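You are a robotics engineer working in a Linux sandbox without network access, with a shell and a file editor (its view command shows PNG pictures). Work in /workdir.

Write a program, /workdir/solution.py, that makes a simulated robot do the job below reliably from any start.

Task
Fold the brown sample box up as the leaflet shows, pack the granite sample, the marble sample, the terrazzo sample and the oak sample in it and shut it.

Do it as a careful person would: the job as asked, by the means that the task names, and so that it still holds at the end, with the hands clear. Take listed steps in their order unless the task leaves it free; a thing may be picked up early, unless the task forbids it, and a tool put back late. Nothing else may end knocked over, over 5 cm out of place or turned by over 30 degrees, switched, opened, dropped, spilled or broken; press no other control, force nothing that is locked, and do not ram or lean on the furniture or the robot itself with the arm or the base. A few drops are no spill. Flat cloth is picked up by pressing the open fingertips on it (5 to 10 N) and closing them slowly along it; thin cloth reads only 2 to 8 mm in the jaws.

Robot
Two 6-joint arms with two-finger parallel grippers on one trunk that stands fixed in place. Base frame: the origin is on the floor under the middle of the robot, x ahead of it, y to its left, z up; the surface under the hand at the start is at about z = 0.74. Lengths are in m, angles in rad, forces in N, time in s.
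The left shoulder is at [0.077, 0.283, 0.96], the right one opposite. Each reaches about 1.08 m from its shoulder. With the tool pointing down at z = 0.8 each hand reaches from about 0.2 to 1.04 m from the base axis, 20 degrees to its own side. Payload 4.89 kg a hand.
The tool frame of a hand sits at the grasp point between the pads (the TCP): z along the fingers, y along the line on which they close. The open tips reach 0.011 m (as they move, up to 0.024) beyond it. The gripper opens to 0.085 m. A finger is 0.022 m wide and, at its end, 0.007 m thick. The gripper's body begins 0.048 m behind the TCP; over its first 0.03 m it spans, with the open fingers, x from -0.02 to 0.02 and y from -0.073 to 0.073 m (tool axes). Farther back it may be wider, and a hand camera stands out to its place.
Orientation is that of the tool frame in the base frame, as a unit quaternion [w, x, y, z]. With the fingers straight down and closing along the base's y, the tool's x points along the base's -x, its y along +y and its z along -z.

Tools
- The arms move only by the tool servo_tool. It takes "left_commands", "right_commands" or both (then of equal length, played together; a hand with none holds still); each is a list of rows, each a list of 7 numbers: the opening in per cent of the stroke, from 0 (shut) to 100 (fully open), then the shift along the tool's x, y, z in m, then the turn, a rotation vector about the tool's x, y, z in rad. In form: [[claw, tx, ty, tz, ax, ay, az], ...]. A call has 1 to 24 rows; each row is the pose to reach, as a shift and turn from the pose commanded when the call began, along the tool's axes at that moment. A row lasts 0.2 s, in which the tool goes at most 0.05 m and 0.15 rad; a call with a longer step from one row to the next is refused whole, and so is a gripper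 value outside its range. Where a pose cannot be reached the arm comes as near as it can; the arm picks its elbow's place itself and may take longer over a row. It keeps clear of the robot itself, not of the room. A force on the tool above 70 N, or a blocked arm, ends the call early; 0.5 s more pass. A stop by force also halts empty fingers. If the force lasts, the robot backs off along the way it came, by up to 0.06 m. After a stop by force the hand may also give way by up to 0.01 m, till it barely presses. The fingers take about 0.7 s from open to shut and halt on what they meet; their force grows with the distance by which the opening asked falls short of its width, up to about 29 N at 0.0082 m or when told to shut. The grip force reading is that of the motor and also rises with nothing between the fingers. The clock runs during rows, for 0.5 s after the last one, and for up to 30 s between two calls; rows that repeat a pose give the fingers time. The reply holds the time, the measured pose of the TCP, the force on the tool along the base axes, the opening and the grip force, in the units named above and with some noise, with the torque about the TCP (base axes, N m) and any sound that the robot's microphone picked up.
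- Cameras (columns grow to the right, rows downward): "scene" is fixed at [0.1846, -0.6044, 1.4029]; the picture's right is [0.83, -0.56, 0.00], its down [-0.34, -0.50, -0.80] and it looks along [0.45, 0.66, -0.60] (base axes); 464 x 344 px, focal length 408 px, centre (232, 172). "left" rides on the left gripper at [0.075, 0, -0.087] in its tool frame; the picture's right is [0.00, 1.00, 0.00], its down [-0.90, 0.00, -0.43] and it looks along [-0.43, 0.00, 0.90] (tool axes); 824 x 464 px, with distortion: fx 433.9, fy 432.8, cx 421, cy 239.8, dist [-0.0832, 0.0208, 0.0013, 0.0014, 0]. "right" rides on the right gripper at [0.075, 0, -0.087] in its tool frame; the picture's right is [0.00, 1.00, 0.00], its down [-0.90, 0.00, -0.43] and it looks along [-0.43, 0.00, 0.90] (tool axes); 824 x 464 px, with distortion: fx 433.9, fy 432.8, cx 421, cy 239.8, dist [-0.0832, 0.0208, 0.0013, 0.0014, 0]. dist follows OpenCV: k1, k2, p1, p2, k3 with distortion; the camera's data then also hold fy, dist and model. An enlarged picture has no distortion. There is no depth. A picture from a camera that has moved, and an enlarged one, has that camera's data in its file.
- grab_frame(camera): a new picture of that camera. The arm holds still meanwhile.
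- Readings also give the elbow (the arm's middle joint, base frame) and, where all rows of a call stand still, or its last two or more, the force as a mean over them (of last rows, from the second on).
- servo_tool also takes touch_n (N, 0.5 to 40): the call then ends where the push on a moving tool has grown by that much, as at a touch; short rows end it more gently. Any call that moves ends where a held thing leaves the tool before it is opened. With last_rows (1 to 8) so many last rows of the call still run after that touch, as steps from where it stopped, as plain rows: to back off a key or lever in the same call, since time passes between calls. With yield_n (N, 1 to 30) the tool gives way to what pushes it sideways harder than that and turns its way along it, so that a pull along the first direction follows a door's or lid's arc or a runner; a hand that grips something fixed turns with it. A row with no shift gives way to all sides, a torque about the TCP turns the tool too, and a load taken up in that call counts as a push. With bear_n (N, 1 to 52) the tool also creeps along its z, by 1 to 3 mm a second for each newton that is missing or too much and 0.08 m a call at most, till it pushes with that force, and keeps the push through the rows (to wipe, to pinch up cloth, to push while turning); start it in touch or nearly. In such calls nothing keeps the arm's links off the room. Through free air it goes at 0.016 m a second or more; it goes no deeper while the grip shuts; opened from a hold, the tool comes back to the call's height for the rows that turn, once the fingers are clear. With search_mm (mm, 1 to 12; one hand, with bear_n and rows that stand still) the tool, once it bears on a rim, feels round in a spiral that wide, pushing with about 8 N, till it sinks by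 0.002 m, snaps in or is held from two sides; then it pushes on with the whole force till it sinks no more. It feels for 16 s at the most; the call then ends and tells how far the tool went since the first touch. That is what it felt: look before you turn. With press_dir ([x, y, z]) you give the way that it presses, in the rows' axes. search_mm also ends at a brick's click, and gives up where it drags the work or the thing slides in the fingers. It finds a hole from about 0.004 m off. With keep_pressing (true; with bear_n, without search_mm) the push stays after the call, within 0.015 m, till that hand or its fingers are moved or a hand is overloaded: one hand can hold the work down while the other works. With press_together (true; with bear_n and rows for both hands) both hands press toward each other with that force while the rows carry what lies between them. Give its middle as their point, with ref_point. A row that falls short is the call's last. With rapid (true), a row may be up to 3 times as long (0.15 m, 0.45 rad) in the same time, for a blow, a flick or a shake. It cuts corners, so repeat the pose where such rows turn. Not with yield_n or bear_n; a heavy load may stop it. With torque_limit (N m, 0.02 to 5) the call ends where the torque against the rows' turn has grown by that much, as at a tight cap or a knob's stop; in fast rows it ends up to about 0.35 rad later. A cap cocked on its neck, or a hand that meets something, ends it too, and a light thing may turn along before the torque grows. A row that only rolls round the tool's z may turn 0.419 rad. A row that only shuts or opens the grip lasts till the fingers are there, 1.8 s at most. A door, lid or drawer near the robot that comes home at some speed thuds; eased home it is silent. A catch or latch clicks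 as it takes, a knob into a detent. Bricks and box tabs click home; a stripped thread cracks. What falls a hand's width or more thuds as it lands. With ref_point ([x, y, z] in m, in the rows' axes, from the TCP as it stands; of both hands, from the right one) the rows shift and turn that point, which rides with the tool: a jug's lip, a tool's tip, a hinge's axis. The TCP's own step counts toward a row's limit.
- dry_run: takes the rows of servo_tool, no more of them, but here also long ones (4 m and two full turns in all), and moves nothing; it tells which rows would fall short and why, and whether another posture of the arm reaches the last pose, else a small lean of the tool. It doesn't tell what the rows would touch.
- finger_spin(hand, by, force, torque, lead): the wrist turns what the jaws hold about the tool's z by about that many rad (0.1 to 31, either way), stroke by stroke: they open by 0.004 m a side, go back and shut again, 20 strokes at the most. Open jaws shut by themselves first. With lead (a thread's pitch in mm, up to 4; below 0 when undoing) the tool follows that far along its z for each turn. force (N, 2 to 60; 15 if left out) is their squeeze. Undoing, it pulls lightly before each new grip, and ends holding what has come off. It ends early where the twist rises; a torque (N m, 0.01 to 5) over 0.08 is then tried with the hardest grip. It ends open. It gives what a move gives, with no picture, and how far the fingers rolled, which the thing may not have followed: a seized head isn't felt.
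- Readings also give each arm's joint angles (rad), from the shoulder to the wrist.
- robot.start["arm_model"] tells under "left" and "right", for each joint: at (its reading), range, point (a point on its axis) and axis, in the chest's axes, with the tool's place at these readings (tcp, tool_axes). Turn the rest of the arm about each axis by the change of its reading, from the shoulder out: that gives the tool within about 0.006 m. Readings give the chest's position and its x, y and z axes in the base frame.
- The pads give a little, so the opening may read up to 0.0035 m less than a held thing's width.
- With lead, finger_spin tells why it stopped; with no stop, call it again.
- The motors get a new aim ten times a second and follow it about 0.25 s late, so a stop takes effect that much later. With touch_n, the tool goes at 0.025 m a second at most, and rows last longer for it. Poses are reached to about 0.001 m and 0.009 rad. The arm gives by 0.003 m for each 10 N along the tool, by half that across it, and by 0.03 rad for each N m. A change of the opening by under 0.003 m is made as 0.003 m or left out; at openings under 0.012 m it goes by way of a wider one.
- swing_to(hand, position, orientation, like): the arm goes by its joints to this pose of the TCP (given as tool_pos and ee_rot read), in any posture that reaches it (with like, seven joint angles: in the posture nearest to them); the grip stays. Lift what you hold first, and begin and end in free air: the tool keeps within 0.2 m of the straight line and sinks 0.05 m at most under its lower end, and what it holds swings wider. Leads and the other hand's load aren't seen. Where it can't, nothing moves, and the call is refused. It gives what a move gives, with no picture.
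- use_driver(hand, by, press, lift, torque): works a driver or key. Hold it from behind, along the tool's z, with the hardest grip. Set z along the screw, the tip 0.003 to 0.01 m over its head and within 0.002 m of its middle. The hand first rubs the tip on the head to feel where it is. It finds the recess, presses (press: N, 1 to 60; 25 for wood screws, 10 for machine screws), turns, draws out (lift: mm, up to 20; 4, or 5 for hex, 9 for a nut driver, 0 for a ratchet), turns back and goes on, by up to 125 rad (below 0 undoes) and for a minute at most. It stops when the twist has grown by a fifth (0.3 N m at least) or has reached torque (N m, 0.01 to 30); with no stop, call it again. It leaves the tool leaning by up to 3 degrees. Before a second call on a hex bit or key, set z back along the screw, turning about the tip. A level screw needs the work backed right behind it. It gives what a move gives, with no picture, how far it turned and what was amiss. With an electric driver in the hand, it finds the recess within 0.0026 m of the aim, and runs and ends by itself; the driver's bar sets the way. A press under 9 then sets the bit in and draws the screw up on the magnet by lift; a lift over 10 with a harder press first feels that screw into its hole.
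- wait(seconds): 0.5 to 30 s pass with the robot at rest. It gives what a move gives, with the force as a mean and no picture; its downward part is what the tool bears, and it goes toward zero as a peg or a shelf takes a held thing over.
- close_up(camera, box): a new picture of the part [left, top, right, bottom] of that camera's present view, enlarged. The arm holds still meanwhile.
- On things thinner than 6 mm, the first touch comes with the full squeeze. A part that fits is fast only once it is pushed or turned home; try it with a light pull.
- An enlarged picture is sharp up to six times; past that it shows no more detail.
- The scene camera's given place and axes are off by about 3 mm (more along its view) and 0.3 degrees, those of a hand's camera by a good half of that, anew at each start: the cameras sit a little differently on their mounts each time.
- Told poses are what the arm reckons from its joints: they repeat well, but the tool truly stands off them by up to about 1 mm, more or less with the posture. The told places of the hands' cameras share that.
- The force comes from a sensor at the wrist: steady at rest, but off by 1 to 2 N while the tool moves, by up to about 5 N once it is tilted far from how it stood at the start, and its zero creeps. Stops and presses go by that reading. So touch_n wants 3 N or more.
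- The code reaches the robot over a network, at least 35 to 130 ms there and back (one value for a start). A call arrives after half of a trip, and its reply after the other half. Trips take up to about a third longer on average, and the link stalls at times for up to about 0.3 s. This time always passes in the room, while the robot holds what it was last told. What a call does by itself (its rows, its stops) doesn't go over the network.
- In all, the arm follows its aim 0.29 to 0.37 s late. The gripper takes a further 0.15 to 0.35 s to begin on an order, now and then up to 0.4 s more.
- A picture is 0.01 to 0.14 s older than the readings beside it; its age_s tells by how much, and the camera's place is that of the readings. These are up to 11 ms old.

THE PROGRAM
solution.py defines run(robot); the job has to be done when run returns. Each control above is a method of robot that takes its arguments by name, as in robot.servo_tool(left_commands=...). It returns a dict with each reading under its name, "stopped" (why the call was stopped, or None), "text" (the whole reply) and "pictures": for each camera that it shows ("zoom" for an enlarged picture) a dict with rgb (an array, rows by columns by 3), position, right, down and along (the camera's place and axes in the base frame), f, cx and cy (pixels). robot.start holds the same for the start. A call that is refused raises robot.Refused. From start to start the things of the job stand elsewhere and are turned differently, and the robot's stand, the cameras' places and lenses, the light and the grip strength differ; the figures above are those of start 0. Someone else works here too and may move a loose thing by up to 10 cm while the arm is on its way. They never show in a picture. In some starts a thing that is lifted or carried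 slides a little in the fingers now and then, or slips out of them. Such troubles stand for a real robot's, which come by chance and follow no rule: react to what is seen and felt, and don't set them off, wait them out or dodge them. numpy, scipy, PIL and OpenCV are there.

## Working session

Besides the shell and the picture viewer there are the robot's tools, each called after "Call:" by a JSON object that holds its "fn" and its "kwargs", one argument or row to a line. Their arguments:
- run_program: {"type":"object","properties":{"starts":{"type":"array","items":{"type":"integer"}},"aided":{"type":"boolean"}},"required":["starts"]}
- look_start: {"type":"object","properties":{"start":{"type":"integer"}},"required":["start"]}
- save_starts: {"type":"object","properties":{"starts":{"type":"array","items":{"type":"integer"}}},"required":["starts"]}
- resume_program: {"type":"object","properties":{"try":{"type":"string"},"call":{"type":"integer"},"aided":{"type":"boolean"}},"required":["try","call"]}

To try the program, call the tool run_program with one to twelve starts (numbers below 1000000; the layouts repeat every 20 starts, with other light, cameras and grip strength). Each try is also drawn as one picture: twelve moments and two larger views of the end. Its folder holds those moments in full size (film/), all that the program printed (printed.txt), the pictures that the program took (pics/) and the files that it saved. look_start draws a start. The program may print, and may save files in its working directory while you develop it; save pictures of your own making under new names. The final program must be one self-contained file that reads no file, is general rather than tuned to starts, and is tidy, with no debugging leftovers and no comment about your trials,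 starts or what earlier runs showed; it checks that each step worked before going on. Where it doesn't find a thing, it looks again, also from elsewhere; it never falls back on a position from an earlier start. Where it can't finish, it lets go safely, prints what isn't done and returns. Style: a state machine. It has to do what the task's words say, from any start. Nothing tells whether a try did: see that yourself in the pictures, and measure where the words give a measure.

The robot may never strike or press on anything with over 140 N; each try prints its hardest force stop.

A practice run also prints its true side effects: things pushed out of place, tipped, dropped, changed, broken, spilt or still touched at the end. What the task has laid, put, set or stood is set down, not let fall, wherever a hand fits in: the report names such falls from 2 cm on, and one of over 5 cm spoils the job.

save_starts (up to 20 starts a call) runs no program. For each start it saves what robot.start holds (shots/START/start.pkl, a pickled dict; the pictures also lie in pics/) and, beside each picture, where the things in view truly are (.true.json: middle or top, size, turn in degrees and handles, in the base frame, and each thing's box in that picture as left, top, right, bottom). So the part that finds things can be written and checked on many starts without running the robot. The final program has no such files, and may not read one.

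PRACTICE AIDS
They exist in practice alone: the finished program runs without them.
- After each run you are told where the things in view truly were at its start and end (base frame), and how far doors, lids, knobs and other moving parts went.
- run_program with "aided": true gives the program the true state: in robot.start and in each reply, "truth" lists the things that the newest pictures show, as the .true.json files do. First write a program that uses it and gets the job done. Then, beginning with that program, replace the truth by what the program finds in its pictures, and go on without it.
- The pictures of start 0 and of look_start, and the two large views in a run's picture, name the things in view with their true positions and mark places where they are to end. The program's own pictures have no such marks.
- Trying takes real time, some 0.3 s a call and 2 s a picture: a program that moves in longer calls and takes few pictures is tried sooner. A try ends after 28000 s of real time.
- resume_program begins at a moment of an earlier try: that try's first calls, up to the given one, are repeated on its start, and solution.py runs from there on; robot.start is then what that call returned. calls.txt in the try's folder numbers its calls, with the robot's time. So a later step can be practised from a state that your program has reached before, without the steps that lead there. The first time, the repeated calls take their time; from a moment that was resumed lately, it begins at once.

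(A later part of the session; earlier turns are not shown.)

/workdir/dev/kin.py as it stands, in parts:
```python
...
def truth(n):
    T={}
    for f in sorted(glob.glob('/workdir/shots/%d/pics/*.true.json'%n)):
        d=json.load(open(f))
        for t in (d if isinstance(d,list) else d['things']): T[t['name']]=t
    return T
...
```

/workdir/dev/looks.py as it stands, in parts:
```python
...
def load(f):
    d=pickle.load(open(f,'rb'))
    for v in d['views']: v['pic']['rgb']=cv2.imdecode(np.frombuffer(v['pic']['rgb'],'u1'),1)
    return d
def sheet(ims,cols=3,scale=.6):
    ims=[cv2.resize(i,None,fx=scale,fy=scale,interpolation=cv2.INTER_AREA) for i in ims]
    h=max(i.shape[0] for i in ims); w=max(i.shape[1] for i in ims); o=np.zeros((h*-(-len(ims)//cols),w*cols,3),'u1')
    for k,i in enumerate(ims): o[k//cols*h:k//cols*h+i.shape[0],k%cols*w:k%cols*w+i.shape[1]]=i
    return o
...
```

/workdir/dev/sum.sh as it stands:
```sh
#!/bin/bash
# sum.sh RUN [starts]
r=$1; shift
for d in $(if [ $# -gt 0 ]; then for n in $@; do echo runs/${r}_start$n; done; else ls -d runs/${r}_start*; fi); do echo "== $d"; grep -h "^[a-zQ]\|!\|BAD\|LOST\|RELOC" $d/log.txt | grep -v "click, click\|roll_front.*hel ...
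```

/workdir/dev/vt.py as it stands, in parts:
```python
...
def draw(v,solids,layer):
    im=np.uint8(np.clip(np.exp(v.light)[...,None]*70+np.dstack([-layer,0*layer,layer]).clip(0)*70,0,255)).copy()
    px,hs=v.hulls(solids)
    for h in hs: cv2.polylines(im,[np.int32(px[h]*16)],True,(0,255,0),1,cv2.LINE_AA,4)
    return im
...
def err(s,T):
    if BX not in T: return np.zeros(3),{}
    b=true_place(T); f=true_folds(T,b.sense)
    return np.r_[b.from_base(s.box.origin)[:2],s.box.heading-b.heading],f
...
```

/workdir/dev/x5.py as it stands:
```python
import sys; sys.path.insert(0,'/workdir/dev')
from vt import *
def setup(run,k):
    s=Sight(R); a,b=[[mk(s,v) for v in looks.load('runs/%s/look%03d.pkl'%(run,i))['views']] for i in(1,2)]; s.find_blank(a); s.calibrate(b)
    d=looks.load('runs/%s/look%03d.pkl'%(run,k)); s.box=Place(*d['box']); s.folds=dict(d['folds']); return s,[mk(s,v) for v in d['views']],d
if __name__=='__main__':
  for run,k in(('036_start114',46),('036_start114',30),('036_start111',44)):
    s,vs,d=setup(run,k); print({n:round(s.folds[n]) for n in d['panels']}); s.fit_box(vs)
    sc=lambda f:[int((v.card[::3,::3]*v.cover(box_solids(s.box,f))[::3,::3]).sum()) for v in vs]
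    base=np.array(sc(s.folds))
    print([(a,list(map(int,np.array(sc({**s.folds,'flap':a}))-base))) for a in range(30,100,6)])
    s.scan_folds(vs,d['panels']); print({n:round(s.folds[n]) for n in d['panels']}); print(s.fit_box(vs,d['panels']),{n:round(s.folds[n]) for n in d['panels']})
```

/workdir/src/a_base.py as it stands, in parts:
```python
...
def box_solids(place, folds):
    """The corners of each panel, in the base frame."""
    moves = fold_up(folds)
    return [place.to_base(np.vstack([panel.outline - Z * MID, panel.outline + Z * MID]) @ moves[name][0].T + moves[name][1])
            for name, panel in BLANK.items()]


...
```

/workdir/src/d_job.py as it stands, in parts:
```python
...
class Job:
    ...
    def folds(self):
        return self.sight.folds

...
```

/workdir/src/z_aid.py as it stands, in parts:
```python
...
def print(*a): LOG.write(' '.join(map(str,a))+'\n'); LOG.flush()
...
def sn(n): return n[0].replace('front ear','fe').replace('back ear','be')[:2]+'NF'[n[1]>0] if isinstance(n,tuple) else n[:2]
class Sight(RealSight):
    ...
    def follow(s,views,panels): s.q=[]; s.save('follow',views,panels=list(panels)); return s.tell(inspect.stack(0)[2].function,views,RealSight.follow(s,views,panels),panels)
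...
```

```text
truly, at the start (base frame, m): brown sample box middle [0.616, 0.083, 0.741], turned 31.0 degrees; granite sample middle [0.55, 0.474, 0.75], turned 0.0 degrees; brown sample box inside top [0.616, 0.085, 0.743], turned 31.0 degrees; marble sample middle [0.887, 0.3, 0.75], turned 146.0 degrees; terrazzo sample middle [0.574, -0.303, 0.75], turned -126.0 degrees; oak sample middle [0.84, -0.063, 0.75], turned -167.0 degrees; brown sample box right lid wing middle [0.593, 0.327, 0.741], turned to 0.0 degrees (shut 90.0, open 0.0); brown sample box lid flap middle [0.452, 0.356, 0.741], turned to 0.0 degrees (shut 90.0, open 0.0); brown sample box right back ear middle [0.658, 0.238, 0.741], turned to 0.0 degrees (shut 90.0, open 0.0); brown sample box lid middle [0.504, 0.269, 0.741], turned to -0.0 degrees (shut 90.0, open 0.0); brown sample box left front ear middle [0.575, -0.073, 0.741], turned to -0.0 degrees (shut 90.0, open 0.0); brown sample box back wall middle [0.559, 0.178, 0.741], turned to -0.0 degrees (shut 90.0, open 0.0); brown sample box left side middle [0.517, 0.023, 0.741], turned to 0.0 degrees (shut 90.0, open 0.0); brown sample box inner wall middle [0.703, -0.059, 0.741], turned to -0.0 degrees (shut 90.0, open 0.0); brown sample box wall top middle [0.688, -0.036, 0.741], turned to -0.0 degrees (shut 90.0, open 0.0); brown sample box front wall middle [0.674, -0.012, 0.741], turned to -0.0 degrees (shut 90.0, open 0.0)
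truly, at the end (base frame, m): brown sample box middle [0.631, 0.085, 0.741], turned 33.0 degrees; brown sample box wall top middle [0.676, 0.014, 0.79], turned to 93.3 degrees (shut 90.0, open 0.0); brown sample box left back ear middle [0.532, 0.12, 0.766], turned to 89.4 degrees (shut 90.0, open 0.0); brown sample box left front ear middle [0.624, -0.019, 0.766], turned to 89.6 degrees (shut 90.0, open 0.0); brown sample box lid flap middle [0.672, 0.021, 0.77], turned to 87.1 degrees (shut 90.0, open 0.0); brown sample box back wall middle [0.584, 0.158, 0.766], turned to 87.6 degrees (shut 90.0, open 0.0); brown sample box lid middle [0.627, 0.09, 0.79], turned to 92.5 degrees (shut 90.0, open 0.0); brown sample box front wall middle [0.678, 0.011, 0.766], turned to 89.4 degrees (shut 90.0, open 0.0); brown sample box inner wall middle [0.674, 0.017, 0.766], turned to 85.9 degrees (shut 90.0, open 0.0); brown sample box left lid wing middle [0.555, 0.041, 0.771], turned to 87.8 degrees (shut 90.0, open 0.0); brown sample box left side middle [0.554, 0.035, 0.766], turned to 89.6 degrees (shut 90.0, open 0.0); brown sample box right lid wing middle [0.703, 0.135, 0.771], turned to 87.8 degrees (shut 90.0, open 0.0); brown sample box right side middle [0.708, 0.134, 0.766], turned to 89.6 degrees (shut 90.0, open 0.0); leaflet middle [1.027, 0.018, 0.873], turned -91.0 degrees
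truly, parts that move: brown sample box right lid wing turns from 90 (shut) to 0 (open) degrees: 0 at the start, 0 to 107.3 on the way, 87.8 at the end; brown sample box lid flap turns from 90 (shut) to 0 (open) degrees: 0 at the start, 0 to 106.1 on the way, 87.1 at the end; brown sample box right back ear turns from 90 (shut) to 0 (open) degrees: 0 at the start, -0.2 to 153.5 on the way, 90.1 at the end; brown sample box lid turns from 90 (shut) to 0 (open) degrees: -0 at the start, -0.9 to 92.5 on the way, 92.5 at the end; brown sample box left front ear turns from 90 (shut) to 0 (open) degrees: -0 at the start, -0.6 to 150.4 on the way, 89.6 at the end; brown sample box back wall turns from 90 (shut) to 0 (open) degrees: -0 at the start, -1.6 to 90.5 on the way, 87.6 at the end; brown sample box left side turns from 90 (shut) to 0 (open) degrees: 0 at the start, 0 to 134.5 on the way, 89.6 at the end; brown sample box inner wall turns from 90 (shut) to 0 (open) degrees: -0 at the start, -0 to 121 on the way, 85.9 at the end
snags 0 end t 846.4 Rfe=90 Lfe=90 Rbe=90 Lbe=89 F=89 T=93 I=86 B=88 Lid=92 Fl=87 Lw=88

start 134: the program ran to its end; ended at 893 s after 454 calls; force stops 0; side effects: none; picture: runs/038_start134/film.png
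truly, at the start (base frame, m): brown sample box middle [0.559, -0.06, 0.741], turned -166.0 degrees; granite sample middle [0.629, 0.382, 0.75], turned 55.0 degrees; brown sample box inside top [0.559, -0.062, 0.743], turned -166.0 degrees; marble sample middle [0.842, 0.247, 0.75], turned -103.0 degrees; terrazzo sample middle [0.652, -0.485, 0.75], turned 113.0 degrees; oak sample middle [0.799, -0.125, 0.75], turned -113.0 degrees; brown sample box left front ear middle [0.645, 0.077, 0.741], turned to -0.0 degrees (shut 90.0, open 0.0); brown sample box lid middle [0.61, -0.271, 0.741], turned to 0.0 degrees (shut 90.0, open 0.0); brown sample box lid flap middle [0.633, -0.37, 0.741], turned to 0.0 degrees (shut 90.0, open 0.0); brown sample box inner wall middle [0.519, 0.102, 0.741], turned to 0.0 degrees (shut 90.0, open 0.0); brown sample box right lid wing middle [0.507, -0.299, 0.741], turned to 0.0 degrees (shut 90.0, open 0.0); brown sample box wall top middle [0.526, 0.075, 0.741], turned to -0.0 degrees (shut 90.0, open 0.0); brown sample box front wall middle [0.532, 0.048, 0.741], turned to -0.0 degrees (shut 90.0, open 0.0); brown sample box left lid wing middle [0.713, -0.249, 0.741], turned to 0.0 degrees (shut 90.0, open 0.0); brown sample box back wall middle [0.585, -0.168, 0.741], turned to -0.0 degrees (shut 90.0, open 0.0); brown sample box right back ear middle [0.472, -0.195, 0.741], turned to 0.0 degrees (shut 90.0, open 0.0)
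truly, at the end (base frame, m): brown sample box middle [0.566, -0.059, 0.741], turned -167.0 degrees; brown sample box wall top middle [0.546, 0.023, 0.79], turned to 92.8 degrees (shut 90.0, open 0.0); brown sample box right back ear middle [0.522, -0.155, 0.766], turned to 89.4 degrees (shut 90.0, open 0.0); brown sample box right front ear middle [0.486, 0.008, 0.766], turned to 89.6 degrees (shut 90.0, open 0.0); brown sample box lid flap middle [0.548, 0.015, 0.771], turned to 87.5 degrees (shut 90.0, open 0.0); brown sample box lid middle [0.567, -0.066, 0.791], turned to 92.1 degrees (shut 90.0, open 0.0); brown sample box back wall middle [0.586, -0.144, 0.766], turned to 87.5 degrees (shut 90.0, open 0.0); brown sample box front wall middle [0.546, 0.026, 0.766], turned to 89.4 degrees (shut 90.0, open 0.0); brown sample box inner wall middle [0.547, 0.019, 0.766], turned to 86.3 degrees (shut 90.0, open 0.0); brown sample box right lid wing middle [0.481, -0.082, 0.772], turned to 87.8 degrees (shut 90.0, open 0.0); brown sample box right side middle [0.476, -0.08, 0.766], turned to 89.6 degrees (shut 90.0, open 0.0); brown sample box left lid wing middle [0.652, -0.042, 0.772], turned to 87.8 degrees (shut 90.0, open 0.0); brown sample box left side middle [0.655, -0.038, 0.766], turned to 89.5 degrees (shut 90.0, open 0.0)
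truly, parts that move: brown sample box left front ear turns from 90 (shut) to 0 (open) degrees: -0 at the start, -0 to 152.7 on the way, 89.6 at the end; brown sample box lid turns from 90 (shut) to 0 (open) degrees: 0 at the start, -0.9 to 92.1 on the way, 92.1 at the end; brown sample box lid flap turns from 90 (shut) to 0 (open) degrees: 0 at the start, 0 to 106.9 on the way, 87.5 at the end; brown sample box inner wall turns from 90 (shut) to 0 (open) degrees: 0 at the start, 0 to 120.9 on the way, 86.3 at the end; brown sample box right lid wing turns from 90 (shut) to 0 (open) degrees: 0 at the start, 0 to 107.8 on the way, 87.8 at the end; brown sample box wall top turns from 90 (shut) to 0 (open) degrees: -0 at the start, -0 to 94.6 on the way, 92.8 at the end; brown sample box front wall turns from 90 (shut) to 0 (open) degrees: -0 at the start, -0.2 to 90.8 on the way, 89.4 at the end; brown sample box left lid wing turns from 90 (shut) to 0 (open) degrees: 0 at the start, 0 to 107.1 on the way, 87.8 at the end
snags 0 end t 892.2 Rfe=90 Lfe=90 Rbe=89 Lbe=89 F=89 T=93 I=86 B=88 Lid=92 Fl=88 Rw=88

start 136: the program ran to its end; ended at 870 s after 447 calls; force stops 0; side effects: none; picture: runs/038_start136/film.png
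truly, at the start (base frame, m): brown sample box middle [0.535, -0.033, 0.741], turned 4.0 degrees; granite sample middle [0.609, 0.339, 0.75], turned -3.0 degrees; brown sample box inside top [0.535, -0.032, 0.743], turned 4.0 degrees; marble sample middle [0.678, 0.249, 0.75], turned 40.0 degrees; terrazzo sample middle [0.556, -0.441, 0.75], turned -10.0 degrees; oak sample middle [0.608, -0.315, 0.75], turned 70.0 degrees; brown sample box lid flap middle [0.512, 0.284, 0.741], turned to 0.0 degrees (shut 90.0, open 0.0); brown sample box lid middle [0.519, 0.183, 0.741], turned to 0.0 degrees (shut 90.0, open 0.0); brown sample box right lid wing middle [0.625, 0.194, 0.741], turned to 0.0 degrees (shut 90.0, open 0.0); brown sample box left lid wing middle [0.413, 0.179, 0.741], turned to 0.0 degrees (shut 90.0, open 0.0); brown sample box back wall middle [0.527, 0.078, 0.741], turned to -0.0 degrees (shut 90.0, open 0.0); brown sample box right back ear middle [0.643, 0.085, 0.741], turned to 0.0 degrees (shut 90.0, open 0.0); brown sample box inner wall middle [0.547, -0.2, 0.741], turned to 0.0 degrees (shut 90.0, open 0.0); brown sample box wall top middle [0.545, -0.172, 0.741], turned to -0.0 degrees (shut 90.0, open 0.0); brown sample box left back ear middle [0.411, 0.068, 0.741], turned to 0.0 degrees (shut 90.0, open 0.0); brown sample box front wall middle [0.543, -0.144, 0.741], turned to -0.0 degrees (shut 90.0, open 0.0)
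truly, at the end (base frame, m): brown sample box middle [0.535, -0.04, 0.741], turned 5.0 degrees; brown sample box wall top middle [0.543, -0.123, 0.79], turned to 93.2 degrees (shut 90.0, open 0.0); brown sample box left front ear middle [0.48, -0.129, 0.766], turned to 89.6 degrees (shut 90.0, open 0.0); brown sample box left back ear middle [0.464, 0.037, 0.766], turned to 90.1 degrees (shut 90.0, open 0.0); brown sample box lid flap middle [0.542, -0.115, 0.771], turned to 87.8 degrees (shut 90.0, open 0.0); brown sample box lid middle [0.535, -0.033, 0.791], turned to 91.9 degrees (shut 90.0, open 0.0); brown sample box front wall middle [0.543, -0.126, 0.766], turned to 89.4 degrees (shut 90.0, open 0.0); brown sample box back wall middle [0.527, 0.047, 0.766], turned to 87.9 degrees (shut 90.0, open 0.0); brown sample box inner wall middle [0.542, -0.119, 0.766], turned to 85.9 degrees (shut 90.0, open 0.0); brown sample box left lid wing middle [0.447, -0.044, 0.772], turned to 87.8 degrees (shut 90.0, open 0.0); brown sample box left side middle [0.444, -0.048, 0.766], turned to 89.7 degrees (shut 90.0, open 0.0); brown sample box right side middle [0.626, -0.032, 0.766], turned to 89.6 degrees (shut 90.0, open 0.0)
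truly, parts that move: brown sample box lid flap turns from 90 (shut) to 0 (open) degrees: 0 at the start, 0 to 107.3 on the way, 87.8 at the end; brown sample box lid turns from 90 (shut) to 0 (open) degrees: 0 at the start, -0.8 to 91.9 on the way, 91.9 at the end; brown sample box right lid wing turns from 90 (shut) to 0 (open) degrees: 0 at the start, 0 to 107.7 on the way, 87.8 at the end; brown sample box left lid wing turns from 90 (shut) to 0 (open) degrees: 0 at the start, -1.3 to 107.1 on the way, 87.8 at the end; brown sample box back wall turns from 90 (shut) to 0 (open) degrees: -0 at the start, -1.7 to 90.5 on the way, 87.9 at the end; brown sample box right back ear turns from 90 (shut) to 0 (open) degrees: 0 at the start, -0.3 to 151.7 on the way, 89.5 at the end; brown sample box inner wall turns from 90 (shut) to 0 (open) degrees: 0 at the start, 0 to 121.9 on the way, 85.9 at the end; brown sample box wall top turns from 90 (shut) to 0 (open) degrees: -0 at the start, -0 to 94.9 on the way, 93.2 at the end
snags 0 end t 870.0 Rfe=90 Lfe=90 Lbe=90 F=89 T=93 I=86 B=88 Lid=92 Fl=88 Lw=88

start 126: the program ran to its end; ended at 909 s after 452 calls; force stops 0; side effects: none; picture: runs/038_start126/film.png
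truly, at the start (base frame, m): brown sample box middle [0.562, 0.185, 0.741], turned 141.0 degrees; granite sample middle [0.683, 0.487, 0.75], turned -27.0 degrees; brown sample box inside top [0.56, 0.183, 0.743], turned 141.0 degrees; marble sample middle [0.77, 0.336, 0.75], turned 165.0 degrees; terrazzo sample middle [0.867, -0.32, 0.75], turned -26.0 degrees; oak sample middle [0.59, -0.308, 0.75], turned 62.0 degrees; brown sample box right front ear middle [0.543, 0.345, 0.741], turned to -0.0 degrees (shut 90.0, open 0.0); brown sample box inner wall middle [0.667, 0.314, 0.741], turned to -0.0 degrees (shut 90.0, open 0.0); brown sample box wall top middle [0.65, 0.292, 0.741], turned to -0.0 degrees (shut 90.0, open 0.0); brown sample box front wall middle [0.632, 0.271, 0.741], turned to -0.0 degrees (shut 90.0, open 0.0); brown sample box left lid wing middle [0.504, -0.053, 0.741], turned to 0.0 degrees (shut 90.0, open 0.0); brown sample box right side middle [0.472, 0.258, 0.741], turned to 0.0 degrees (shut 90.0, open 0.0); brown sample box left back ear middle [0.581, 0.026, 0.741], turned to 0.0 degrees (shut 90.0, open 0.0); brown sample box left front ear middle [0.723, 0.198, 0.741], turned to -0.0 degrees (shut 90.0, open 0.0); brown sample box lid middle [0.424, 0.017, 0.741], turned to -0.0 degrees (shut 90.0, open 0.0); brown sample box lid flap middle [0.36, -0.062, 0.741], turned to 0.0 degrees (shut 90.0, open 0.0)
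truly, at the end (base frame, m): brown sample box middle [0.575, 0.189, 0.741], turned 141.0 degrees; brown sample box wall top middle [0.627, 0.254, 0.79], turned to 93.1 degrees (shut 90.0, open 0.0); brown sample box right back ear middle [0.472, 0.164, 0.766], turned to 89.4 degrees (shut 90.0, open 0.0); brown sample box right front ear middle [0.578, 0.293, 0.766], turned to 89.6 degrees (shut 90.0, open 0.0); brown sample box lid flap middle [0.622, 0.248, 0.77], turned to 87.2 degrees (shut 90.0, open 0.0); brown sample box back wall middle [0.52, 0.121, 0.766], turned to 87.8 degrees (shut 90.0, open 0.0); brown sample box lid middle [0.57, 0.184, 0.79], turned to 92.5 degrees (shut 90.0, open 0.0); brown sample box front wall middle [0.629, 0.257, 0.766], turned to 89.4 degrees (shut 90.0, open 0.0); brown sample box inner wall middle [0.624, 0.251, 0.766], turned to 86.0 degrees (shut 90.0, open 0.0); brown sample box right lid wing middle [0.504, 0.241, 0.771], turned to 87.8 degrees (shut 90.0, open 0.0); brown sample box right side middle [0.503, 0.247, 0.766], turned to 89.6 degrees (shut 90.0, open 0.0); brown sample box left lid wing middle [0.641, 0.131, 0.771], turned to 87.8 degrees (shut 90.0, open 0.0); brown sample box left side middle [0.646, 0.132, 0.766], turned to 89.5 degrees (shut 90.0, open 0.0)
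truly, parts that move: brown sample box right front ear turns from 90 (shut) to 0 (open) degrees: -0 at the start, -0 to 150.2 on the way, 89.6 at the end; brown sample box inner wall turns from 90 (shut) to 0 (open) degrees: -0 at the start, -0 to 123.5 on the way, 86 at the end; brown sample box wall top turns from 90 (shut) to 0 (open) degrees: -0 at the start, -0 to 95 on the way, 93.1 at the end; brown sample box front wall turns from 90 (shut) to 0 (open) degrees: -0 at the start, -0.2 to 90.7 on the way, 89.4 at the end; brown sample box left lid wing turns from 90 (shut) to 0 (open) degrees: 0 at the start, -0.6 to 107.7 on the way, 87.8 at the end; brown sample box right side turns from 90 (shut) to 0 (open) degrees: 0 at the start, 0 to 133.8 on the way, 89.6 at the end; brown sample box left back ear turns from 90 (shut) to 0 (open) degrees: 0 at the start, -0.3 to 150.1 on the way, 89.4 at the end; brown sample box left front ear turns from 90 (shut) to 0 (open) degrees: -0 at the start, -0.1 to 150.7 on the way, 89.6 at the end
snags 0 end t 908.7 Rfe=90 Rbe=89 Lbe=89 F=89 T=93 I=86 B=88 Lid=92 Fl=87 Rw=88
```

```bash
cd /workdir && dev/sum.sh 038 | head -60; grep -h "inspect\|spot " runs/038_start12[0-4]/log.txt | cut -c1-200 | head -40; cat runs/038_start120/printed.txt | tail
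```

```text
== runs/038_start120
== runs/038_start122
  see041 look q[37 17] RELOC box(645 71 -5.1) e[0.4 1.  0. ] ba=39(-1) li=29(+2)
== runs/038_start124
  see004 look q[89] RELOC box(534 -74 17.5) e[-0.1 -0.   0. ] 
== runs/038_start125
  see003 look q[91 83] RELOC box(659 68 24.8) e[-0.4  1.5  0. ] siF=0 siN=-3(-3)
  see004 look q[89] RELOC box(659 68 24.9) e[-0.4  1.5  0. ] 
  see005 look q[89 84] RELOC box(659 68 25.2) e[-0.6  1.6  0.2] siF=78 siN=-2
  see006 look q[84] RELOC box(659 69 25.3) e[-0.1  1.8  0.2] 
  see010 look q[85] RELOC box(660 68 25.5) e[ 0.3  1.2 -0.1] 
  see011 look q[87] RELOC box(659 68 25.6) e[-1.   1.4  0.1] 
  see012 look q[88] RELOC box(660 67 25.7) e[-0.6  1.1  0.2] 
  see013 look q[86 88] RELOC box(660 67 25.8) e[0.5 1.3 0. ] siF=78 siN=80(+1) feN=88(-0) feF=91(+2) beF=93(+6) beN=89(-1)
  see014 look q[87 87] RELOC box(660 67 25.8) e[0.6 1.1 0.1] fr=-3(-3) to=3(+3) in=3(+3)
  see015 look q[83] RELOC box(661 67 25.7) e[ 0.5  1.2 -0. ] 
  see016 look q[86 89] RELOC box(661 67 25.8) e[0.5 0.5 0. ] fr=40(-5) to=6(+5) in=27(+3)
  see017 look q[86 88] RELOC box(661 67 25.8) e[0.4 0.5 0. ] fr=40(-5) to=6(+4) in=28(+4)
  see018 look q[85] RELOC box(662 67 25.6) e[ 1.3  0.5 -0. ] 
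  see019 look q[88 88] RELOC box(665 68 25.3) e[-0.1  0.6  0.3] fr=90(+1) to=83(-11) in=94(+8)
  see020 look q[89 90] RELOC box(665 67 25.2) e[-0.2  0.5  0.1] ba=-1(-1) li=1(+1)
  see021 look q[86] RELOC box(664 68 25.7) e[-0.1  0.9 -0.3] 
== runs/038_start126
  see003 look q[94 82] RELOC box(561 185 -39.3) e[-0.5  0.4 -0.1] siF=0 siN=-2(-2)
  see005 look q[95 82] RELOC box(562 185 -39.2) e[-0.1  0.1  0.2] siF=79 siN=-1
  see011 look q[85] RELOC box(563 185 -39.8) e[0.2 0.1 0. ] 
  see012 look q[82] RELOC box(563 185 -40.0) e[ 0.1  0.2 -0.1] 
  see016 look q[93 85] RELOC box(563 186 -40.1) e[-0.  -0.8  0. ] fr=42(-1) to=5(+4) in=22(-2)
  see017 look q[91 85] RELOC box(563 185 -40.2) e[-0.1 -0.4 -0. ] fr=42(-2) to=5(+4) in=22(-2)
  see019 look q[78 87] RELOC box(569 186 -39.3) e[ 0.9 -0.3 -0.3] fr=89(-0) to=83(-11) in=94(+8)
  see020 look q[85 86] RELOC box(569 186 -39.3) e[ 1.1 -0.3 -0. ] ba=-2(-2) li=3(+2)
  see021 look q[83] RELOC box(569 185 -39.4) e[ 1.3  0.4 -0.4] 
  see022 look q[86 85] RELOC box(571 187 -39.2) e[ 0.9 -1.1  0. ] ba=40(-5) li=29(+5)
  see023 look q[88 86] RELOC box(571 187 -39.1) e[ 0.6 -1.   0.1] ba=40(-4) li=28(+5) wiF=-1(-1) wiN=1(+1)
  see024 look q[79] RELOC box(573 187 -39.0) e[ 0.6 -1.8  0.1] ba=39(-5) li=29
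  see025 look q[79] RELOC box(572 187 -38.8) e[ 0.5 -1.6  0.1] ba=38(-4) li=28
  see026 look q[85 91] RELOC box(572 187 -38.9) e[ 0.7 -1.3 -0. ] ba=38(-4) li=28(+4) wiF=63(+0) wiN=63(+1)
  see028 look q[86] RELOC box(573 187 -38.6) e[ 1.  -1.1  0.1] ba=39(-3) li=26
  see029 look q[87] RELOC box(573 187 -38.5) e[ 0.6 -1.6  0. ] 
  see030 look q[86 92] RELOC box(573 186 -38.5) e[ 0.8 -1.   0. ] ba=36(-4) li=28(+5) fl=59(-2)
  see031 look q[87 91] RELOC box(573 186 -38.5) e[ 0.9 -1.1  0. ] ba=36(-4) li=28(+4)
  see033 look q[87 91] RELOC box(574 186 -38.5) e[ 1.2 -1.1  0. ] ba=36(-4) li=28(+5)
  see035 look q[87 90] RELOC box(573 186 -38.5) e[ 1.  -1.1  0.1] ba=36(-4) li=28(+5)
  see037 look q[82 91] RELOC box(573 186 -38.5) e[ 0.9 -0.9  0.1] ba=36(-4) li=28(+5)
  see039 look q[83 90] RELOC box(573 186 -38.5) e[ 0.9 -1.   0.1] ba=36(-4) li=28(+5)
  see040 look q[85 91] RELOC box(573 186 -38.5) e[ 0.9 -1.   0. ] ba=36(-4) li=28(+5)
== runs/038_start128
== runs/038_start129
  see014 look q[94 95] box(500 96 19.1) e[ 0.3 -0.1  0.2] fr=-7(-7) BAD to=13(+13) in=1(+1)
== runs/038_start130
  see024 look q[89] RELOC box(540 110 1.6) e[0.4 0.1 0. ] ba=42(-1) li=24
  see028 look q[88] RELOC box(541 111 2.1) e[ 0.7  0.  -0.2] ba=40(-2) li=25
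== runs/038_start131
  see003 look q[87 83] RELOC box(602 -43 25.2) e[-0.4  0.1  0.2] siF=-0 siN=-1(-1)
  see004 look q[82] RELOC box(601 -43 25.4) e[-0.5  0.6  0.3] 
  see005 look q[92 83] RELOC box(602 -43 25.0) e[-0.2 -0.1  0.1] siF=78 siN=-1
  see006 look q[85] RELOC box(601 -43 25.2) e[-0.6  0.3  0.3] 
  see007 look q[87 88] RELOC box(602 -43 25.2) e[ 0.1 -0.1  0. ] siF=79 siN=79(+1)
  see008 look q[90 88] RELOC box(602 -43 25.2) e[ 0.2 -0.2 -0. ] siF=79 siN=79(+1) feN=0(+0) feF=0(+1) beF=1(+2) beN=0(+1)
  see010 look q[85] RELOC box(602 -43 25.5) e[-0.1  0.7  0.2] 
  spot survey: g(523 442 77)e(-1 -2 0) o(807 -256 -23)e(-2 2 -0) t(726 45 84)e(-1 0 0) m(787 310 75)e(-1 1 0) packed 
  inspect granite was (523 442 77) (525 443 78) e(1 -1 1)
  inspect marble was (787 310 75) (788 309 75) e(-0 0 0)
  inspect terrazzo was (726 45 84) (726 45 84) e(-1 -0 0)
  inspect oak was (807 -256 -23) (809 -257 -23) e(-0 1 0)
  spot survey: o(733 -384 18)e(0 1 -0) m(889 255 37)e(185 -214 -25) m(703 469 63)e(-1 0 1) t(870 -111 37)e(0 2 -0) packed 
  inspect marble was (889 255 37) (891 255 39) e(187 -214 -23)
  inspect marble was (703 469 63) (705 469 63) e(1 0 1)
  inspect terrazzo was (870 -111 37) (871 -112 37) e(1 1 0)
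  inspect oak was (733 -384 18) (732 -386 18) e(-1 -1 0)
  spot survey: g(546 325 67)e(1 -0 1) o(649 -332 105)e(1 -1 0) m(665 159 11)e(0 -0 0) t(472 -413 117)e(1 -1 -0) packed 
  inspect granite was (546 325 67) (546 324 66) e(1 -1 -0)
  inspect marble was (665 159 11) (666 158 11) e(1 -1 -0)
  inspect terrazzo was (472 -413 117) (471 -413 117) e(0 -1 0)
  inspect oak was (649 -332 105) (648 -331 105) e(-0 0 0)
snags 0 end t 907.8 Rfe=90 Lfe=90 Lbe=89 F=89 T=93 I=86 B=88 Lid=92 Fl=87 Lw=88
```

View /workdir/runs/038_start129/film.png

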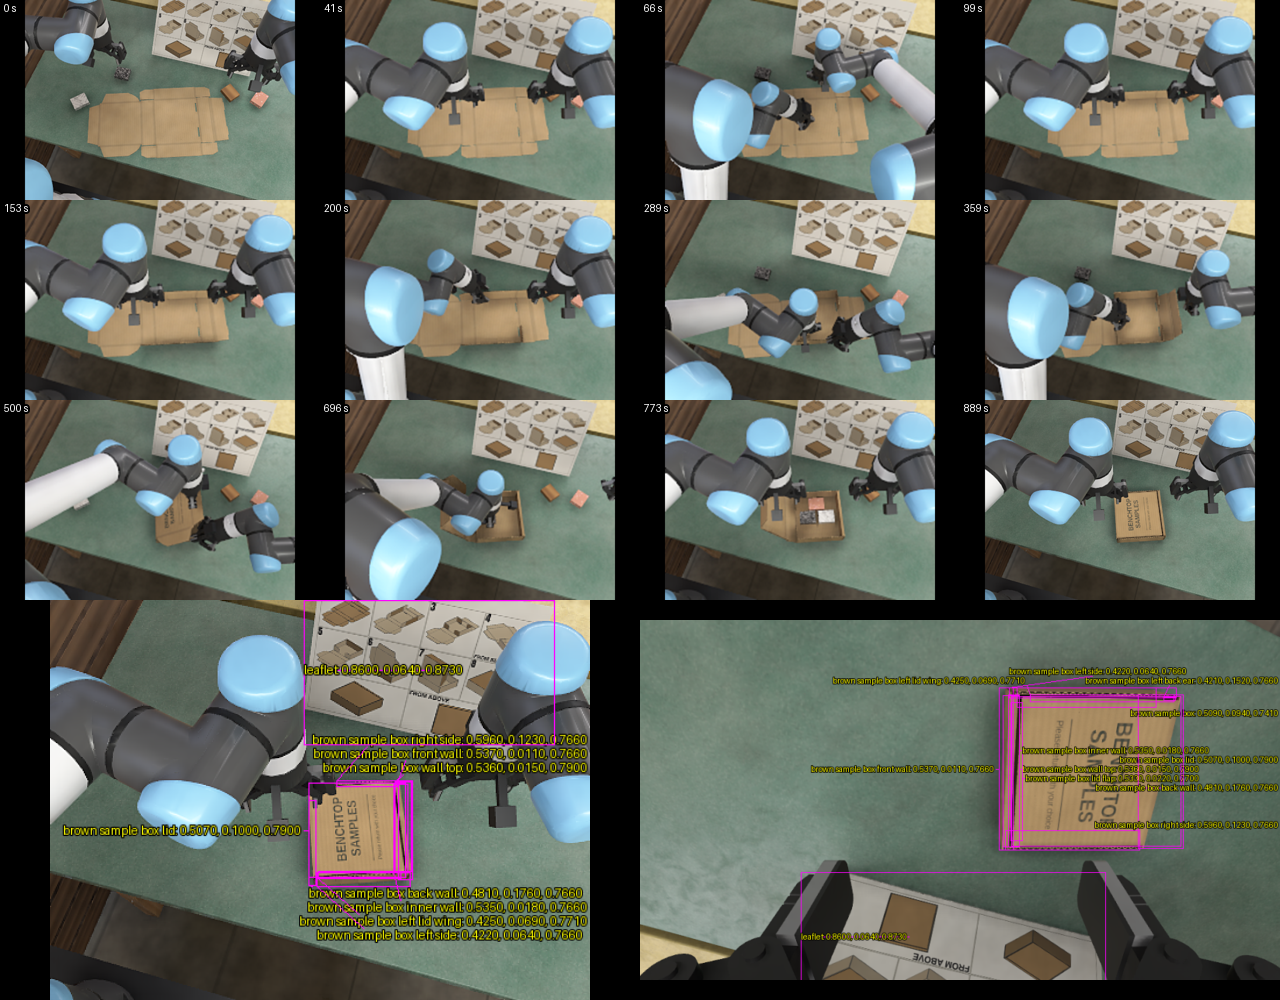

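```bash
cd /workdir && ls shots/0 shots/0/pics | head -20; python3 - <<'E'
import json,glob,re,numpy as np
for d in sorted(glob.glob('runs/03[568]_start*')):
    n=int(d.split('start')[1]); T={}
    for f in glob.glob('shots/%d/pics/*.true.json'%(n%20)):
        j=json.load(open(f)); j=j if isinstance(j,list) else j.get('things',j)
        for t in j: T[t['name']]=t
    P=[np.array(t['centre'][:2])*1000 for k,t in T.items() if k.endswith('sample')]
    o=[]
    for l in open(d+'/log.txt'):
        m=re.search(r'inspect (\w+) was \((.*?)\) \((.*?)\)',l)
        if m:
            p=np.array(m[3].split(),float)[:2]; o.append('%s %.0f'%(m[1][0],min(np.linalg.norm(p-q) for q in P)))
    g=[re.search(r'g(\d+\.\d)',l)[1] for l in open(d+'/log.txt') if 'set_down' in l and re.search(r'g(\d+\.\d)',l)]
    z=[re.search(r'[AB]\(\S+ \S+ (\S+)\)F\S+ \S+ \S+g[456]',l)[1] for l in open(d+'/log.txt') if 'set_down' in l and 'stop' in l.lower() and re.search(r'[AB]\(\S+ \S+ (\S+)\)F\S+ \S+ \S+g[456]',l)]
    print(d,len(P),o,z)
E
grep -h "set_down" runs/038_start120/log.txt | cut -c1-250
```

```text
shots/0:
pics
start.pkl

shots/0/pics:
000_left.json
000_left.png
000_left.true.json
000_right.json
000_right.png
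000_right.true.json
000_scene.json
000_scene.png
000_scene.true.json
runs/035_start15 4 [] []
runs/035_start4 4 [] []
runs/035_start6 4 [] []
runs/035_start8 4 [] []
runs/036_start101 4 ['g 1', 'm 1', 't 0', 'o 1'] []
runs/036_start103 4 ['g 1', 'm 0', 't 1', 'o 2'] []
runs/036_start105 4 ['g 4', 'm 2', 't 1', 'o 0'] []
runs/036_start107 4 ['g 0', 'g 2', 'm 2', 't 1', 'o 1'] []
runs/036_start109 4 [] []
runs/036_start111 4 ['g 1', 'm 1', 't 1', 'o 3'] []
runs/036_start113 4 ['g 3', 'm 1', 't 0', 'o 0'] []
runs/036_start114 4 ['g 1', 'm 1', 't 0', 'o 0'] []
runs/036_start116 4 ['g 2', 'm 3', 't 2', 'o 1'] []
runs/036_start117 4 ['g 1', 'm 1', 'm 1', 'o 1'] []
runs/036_start118 4 ['g 1', 'm 0', 't 1', 'o 1'] []
runs/036_start119 4 ['g 2', 'm 2', 't 1', 'o 2'] []
runs/038_start120 4 ['g 1', 'm 0', 't 1', 'o 1'] []
runs/038_start122 4 ['m 1', 'm 1', 't 1', 'o 1'] []
runs/038_start124 4 ['g 1', 'm 1', 't 1', 'o 0'] []
runs/038_start125 4 ['g 1', 'm 1', 't 0', 'o 0'] []
runs/038_start126 4 ['g 1', 'm 1', 't 0', 'o 1'] []
runs/038_start128 4 ['g 1', 'm 1', 't 1', 'o 2'] []
runs/038_start129 4 ['g 2', 'm 2', 't 1', 'o 1'] []
runs/038_start130 4 ['g 2', 'm 1', 't 1', 'o 1'] []
runs/038_start131 4 ['g 2', 'm 0', 't 1', 'o 2'] []
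runs/038_start132 4 ['g 2', 'm 1', 't 1', 'o 1'] []
runs/038_start134 4 ['g 1', 'm 1', 't 1', 'o 1'] []
runs/038_start136 4 ['g 2', 'm 1', 't 0', 'o 1'] []
334 t710 set_down<carry B(1 36 4)F(-0 -0 2)g48.0 Rs=90 Ls=90 Rfe=90 Lfe=90 Rbe=88 Lbe=88 F=89 T=93 I=86 B=39 |-0 -1
353 t739 set_down<carry B(-1 -33 4)F(-0 -0 2)g48.0 Rs=90 Ls=90 Rfe=90 Lfe=90 Rbe=88 Lbe=88 F=89 T=93 I=86 B=39 |0 -1
371 t769 set_down<carry A(54 2 1)F(0 1 1)g60.0 Rs=90 Ls=90 Rfe=90 Lfe=90 Rbe=88 Lbe=88 F=89 T=93 I=86 B=39 |0 -1
391 t801 set_down<carry A(-53 2 0)F(0 -0 2)g60.0 Rs=90 Ls=90 Rfe=90 Lfe=90 Rbe=88 Lbe=88 F=89 T=93 I=86 B=39 |0 -1
```

```bash
cd /workdir && export OMP_NUM_THREADS=1 OPENBLAS_NUM_THREADS=1 && grep "see0[34]" runs/038_start122/log.txt | cut -c1-150; cat > dev/x7.py <<'E'
from x5 import *
run,k=sys.argv[1],int(sys.argv[2]); s,vs,d=setup(run,k); q=[]; fb=Sight.fit_box
s.fit_box=lambda *a,**k: (q.append(fb(s,*a,**k)),q[-1])[1]
print(s.follow(vs,d['panels']),[np.int32(x*100) for x in q],{sn(n):round(s.folds[n]) for n in d['panels']},err(s,truth(d))[0])
cv2.imwrite('/tmp/v.png',looks.sheet([draw(v,box_solids(s.box,s.folds),v.card) for v in vs]+[v['pic']['rgb'][...,::-1] for v in d['views']],2,.8))
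E
cd dev; python3 x7.py 038_start122 41
```

```text
  see030 look q[98 93] box(644 70 -6.4) e[0.5 0.7 0.2] ba=41(-2) li=25(+2) fl=62(+0)
  see031 look q[98 95] box(644 70 -6.4) e[0.5 0.7 0.2] ba=41(-2) li=25(+2)
  see033 look q[98 94] box(645 71 -5.4) e[-0.2  0.6  0.2] ba=38(-2) li=26(+3)
  see035 look q[97 96] box(645 71 -5.4) e[-0.2  0.9  0.1] ba=38(-2) li=26(+3)
  see037 look q[97 95] box(645 71 -5.4) e[0.1 0.7 0.2] ba=37(-2) li=26(+3)
  see039 look q[97 96] box(645 71 -5.4) e[-0.   0.9  0.2] ba=38(-2) li=26(+3)
  see040 look q[97 95] box(645 71 -5.4) e[-0.   0.8  0.2] ba=38(-2) li=25(+2)
  see041 look q[37 17] RELOC box(645 71 -5.1) e[0.4 1.  0. ] ba=39(-1) li=29(+2)
  see042 look q[97 97] box(645 71 -5.0) e[-0.   0.6  0.2] ba=91(+1) li=61(-0)
  see043 look q[97 97] box(645 71 -5.0) e[0.  0.6 0.2] ba=91(+1) li=61(-0) fl=63(+1)
  see044 look q[97 97] box(645 69 -4.9) e[0.1 1.1 0.2] ba=89(+0) li=84(+0) fl=97(+3)
  see045 look q[97 96] box(645 69 -5.0) e[0.4 1.  0.1] li=84(+0) fl=98(+4)
  see046 look q[97 95] box(645 69 -5.0) e[0.4 1.  0.1] li=89(-3) fl=89(+1)
True [array([40, 56], dtype=int32), array([79, 65], dtype=int32), array([83, 64], dtype=int32), array([35, 55], dtype=int32), array([78, 65], dtype=int32), array([83, 64], dtype=int32), array([15, 14], dtype=int32), array([40, 19], dtype=int32), array([37, 17], dtype=int32)] {'ba': 39, 'li': 29} [0.4 1.  0. ]
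```

View /tmp/v.png

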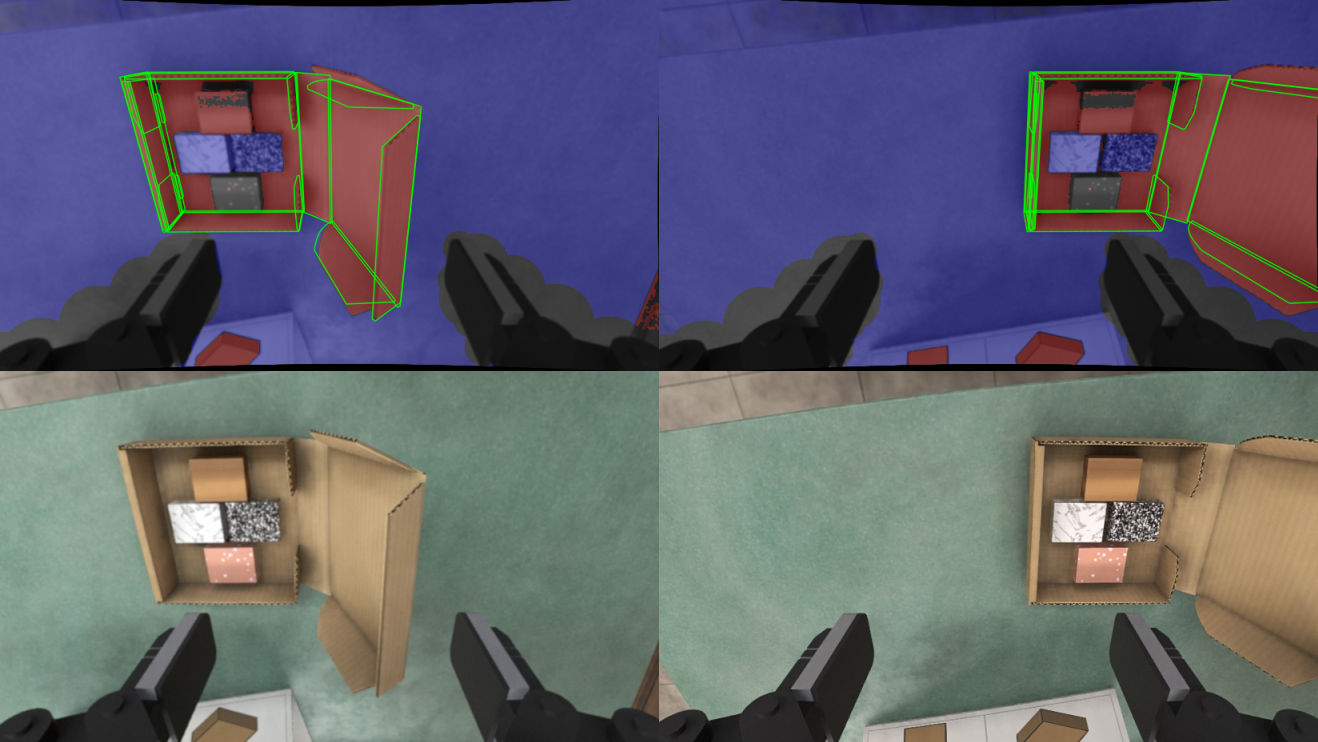

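```bash
cd /workdir && grep -n -B3 -A14 "see041" runs/038_start122/log.txt | cut -c1-220; grep -n "inspect\|take_sample\|pack" runs/036_start107/log.txt | cut -c1-200 | head -20
```

```text
316-419 t808 tuck_wings A(95 -41 72)F(3 -2 2) B(-93 -42 72)F(-2 0 -1) Rs=90 Ls=90 Rfe=90 Lfe=90 T=93 I=86 Lid=66 Fl=62 Rw=94 Lw=96 |0 -1
317-420 t810 tuck_wings A(120 -39 131)F(-0 0 -1) B(-118 -42 132)F(-0 -0 -0) Rs=90 Ls=89 Rfe=90 Lfe=90 Rbe=88 Lbe=88 F=89 T=93 I=86 Lw=62 |0 -1
318-422 t812 travel<look Lfe=90 Lbe=88 F=89 T=93 I=86 B=40 Lid=27 Fl=62 Rw=62 Lw=62 |0 -1
319:  see041 look q[37 17] RELOC box(645 71 -5.1) e[0.4 1.  0. ] ba=39(-1) li=29(+2)
320-428 t824 travel<tuck_wings Rs=90 Ls=89 Rfe=90 Rbe=88 Lbe=88 B=40 Lid=27 Fl=62 Rw=62 Lw=62 |-0 -1
321-429 t826 tuck_wings A(130 145 147)F(-0 0 -0) B(-129 142 148)F(-0 -1 0) Rs=90 Ls=89 Rfe=90 Rbe=88 Lbe=88 B=40 Lid=27 Fl=62 Rw=62 Lw=62 |-0 -1
322-430 t828 tuck_wings A(95 144 147)F(4 0 -0) B(-94 142 147)F(-4 -0 -1) Rs=90 Ls=89 Rfe=90 Rbe=88 Lbe=88 B=39 Lid=27 Fl=62 Rw=97 Lw=99 |-0 -1
323-431 t834 tuck_wings A(95 -19 115)F(3 1 0) B(-94 -21 116)F(-2 1 -0) Rs=90 Ls=90 Rfe=90 Lfe=90 T=93 I=86 Lid=44 Fl=62 Rw=96 Lw=98 |-0 -1
324-432 t836 tuck_wings A(96 -40 71)F(2 0 0) B(-94 -41 72)F(-3 1 1) Rs=90 Ls=90 Rfe=90 Lfe=90 T=93 I=86 Lid=62 Fl=62 Rw=95 Lw=98 |-0 -1
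325-433 t839 tuck_wings A(120 -40 131)F(0 0 -1) B(-118 -42 132)F(0 0 -1) Rs=90 Ls=90 Rfe=90 Lfe=90 T=93 I=86 Lid=61 Fl=62 Rw=87 Lw=87 |-0 -1
326-435 t841 travel<look Lfe=90 Lbe=90 F=89 T=93 I=86 B=90 Lid=61 Fl=62 Rw=87 Lw=87 |-0 -1
327-  see042 look q[97 97] box(645 71 -5.0) e[-0.   0.6  0.2] ba=91(+1) li=61(-0)
328-439 t846 travel<look Lfe=90 Lbe=90 F=89 T=93 I=86 B=90 Lid=61 Fl=62 Rw=87 Lw=87 |0 -1
329-  see043 look q[97 97] box(645 71 -5.0) e[0.  0.6 0.2] ba=91(+1) li=61(-0) fl=63(+1)
330-443 t853 travel<tuck_flap A(2 -160 179)F(-0 0 0) B(1 80 114)F(1 -1 -1) Rs=90 Ls=90 Rbe=90 Lbe=90 T=93 B=90 Lid=61 Fl=62 Rw=87 Lw=87 |-0 -1
331-444 t855 approach<tuck_flap A(1 -160 179)F(-0 0 0) B(1 62 78)F(2 -0 -1) Rs=90 Ls=90 Rbe=90 Lbe=90 T=93 B=90 Lid=61 Fl=62 Rw=87 Lw=87 |-0 -1
332-445 t857 tuck_flap A(1 -160 180)F(-0 -0 -0) B(-0 56 64)F(-1 2 5) Rs=90 Ls=90 Rbe=90 Lbe=90 T=93 B=90 Lid=69 Fl=62 Rw=88 Lw=88 |-0 -1
333-446 t859 tuck_flap A(1 -160 179)F(-0 0 0) B(-0 119 77)F(-0 -0 -0) Rs=90 Ls=90 Rbe=90 Lbe=90 T=93 B=90 Lid=69 Fl=62 Rw=88 Lw=88 |-0 -1
11:  spot survey: g(782 283 115)e(-5 -9 -89) m(828 -52 50)e(-1 -0 1) o(699 -516 137)e(-0 0 -0) t(833 -278 43)e(1 0 -1) packed 
264:289 t667 travel<take_sample B(294 287 91)F(-0 2 0)g85.0 Rs=90 Lfe=90 Rbe=90 F=89 T=93 I=86 B=40 Lid=23 Fl=62 Rw=62 |-2 -1
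265:  inspect granite was (782 283 115) (787 292 25) e(0 -0 1)
266:pack: the sample is not where it was
273:298 t684 travel<take_sample B(303 293 90)F(-0 2 0)g85.0 Rs=90 Lfe=90 Rbe=90 F=89 T=93 I=86 B=40 Lid=23 Fl=62 Rw=62 |-2 -1
274:  inspect granite was (787 292 25) (789 291 24) e(2 -1 0)
275:300 t687 take_sample<carry B(303 291 30)F(-0 2 -0)g66.3 Rs=90 Lfe=90 Rbe=90 F=89 T=93 I=86 B=40 Lid=23 Fl=62 Rw=62 |-2 -1
276:301 t688 approach<take_sample B(303 291 0)F(0 2 -0)g66.3 Rs=90 Lfe=90 Rbe=90 F=89 T=93 I=86 B=40 Lid=23 Fl=62 Rw=62 |-2 -1
277:302 t690 set_gap<take_sample B(303 291 1)F(-0 -0 0)g48.0 Rs=90 Lfe=90 Rbe=90 F=89 T=93 I=86 B=40 Lid=23 Fl=62 Rw=62 |-2 -1
278:303 t696 carry<pack B(-0 37 69)F(-0 -1 -1)g48.0 Rs=90 Ls=90 Rbe=90 Lbe=88 F=89 T=93 I=86 B=40 Lid=23 Rw=62 |-2 -1
279:304 t697 carry<pack B(-1 37 68)F(-0 -1 -1)g48.0 Rs=90 Ls=90 Rbe=90 Lbe=88 F=89 T=93 I=86 B=40 Lid=23 Rw=62 |-2 -1
282:307 t704 carry<pack B(-0 36 74)F(-0 0 1)g56.6 Rs=90 Ls=90 Rbe=90 Lbe=88 F=89 T=93 I=86 B=38 Lid=23 Rw=62 |-2 -1
285:311 t716 travel<take_sample A(186 -33 90)F(-0 -1 -0)g85.0 Rs=90 Rfe=90 Rbe=90 F=89 T=93 I=86 Fl=62 Rw=62 Lw=62 |-1 -0
286:  inspect marble was (828 -52 50) (829 -54 49) e(-0 -2 0)
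287:313 t717 take_sample<carry A(186 -35 30)F(0 -1 -0)g65.9 Rs=90 Rfe=90 Rbe=90 F=89 T=93 I=86 B=38 Fl=62 Rw=62 |-1 -0
288:314 t719 approach<take_sample A(186 -35 -0)F(0 -1 -0)g65.9 Rs=90 Rfe=90 Rbe=90 F=89 T=93 I=86 B=38 Fl=62 Rw=62 |-1 -0
289:315 t722 set_gap<take_sample A(186 -35 -0)F(-0 -0 0)g48.0 Rs=90 Rfe=90 Rbe=90 F=89 T=93 I=86 B=38 Fl=62 Rw=62 |-1 -0
290:316 t725 carry<pack A(-0 -33 68)F(-0 -0 -1)g48.0 Rs=90 Ls=90 Rfe=90 Lfe=90 Rbe=90 Lbe=88 F=89 T=93 I=86 B=38 |-1 -0
293:319 t732 carry<pack A(-0 -33 73)F(-0 0 0)g56.6 Rs=90 Ls=90 Rfe=90 Lfe=90 Rbe=90 Lbe=88 F=89 T=93 I=86 B=38 |-1 -0
296:323 t741 travel<take_sample A(92 -238 88)F(0 -0 1)g85.0 Rs=90 Rfe=90 Lfe=90 F=89 T=93 I=86 Lid=23 Fl=62 Lw=62 |-2 -0
```

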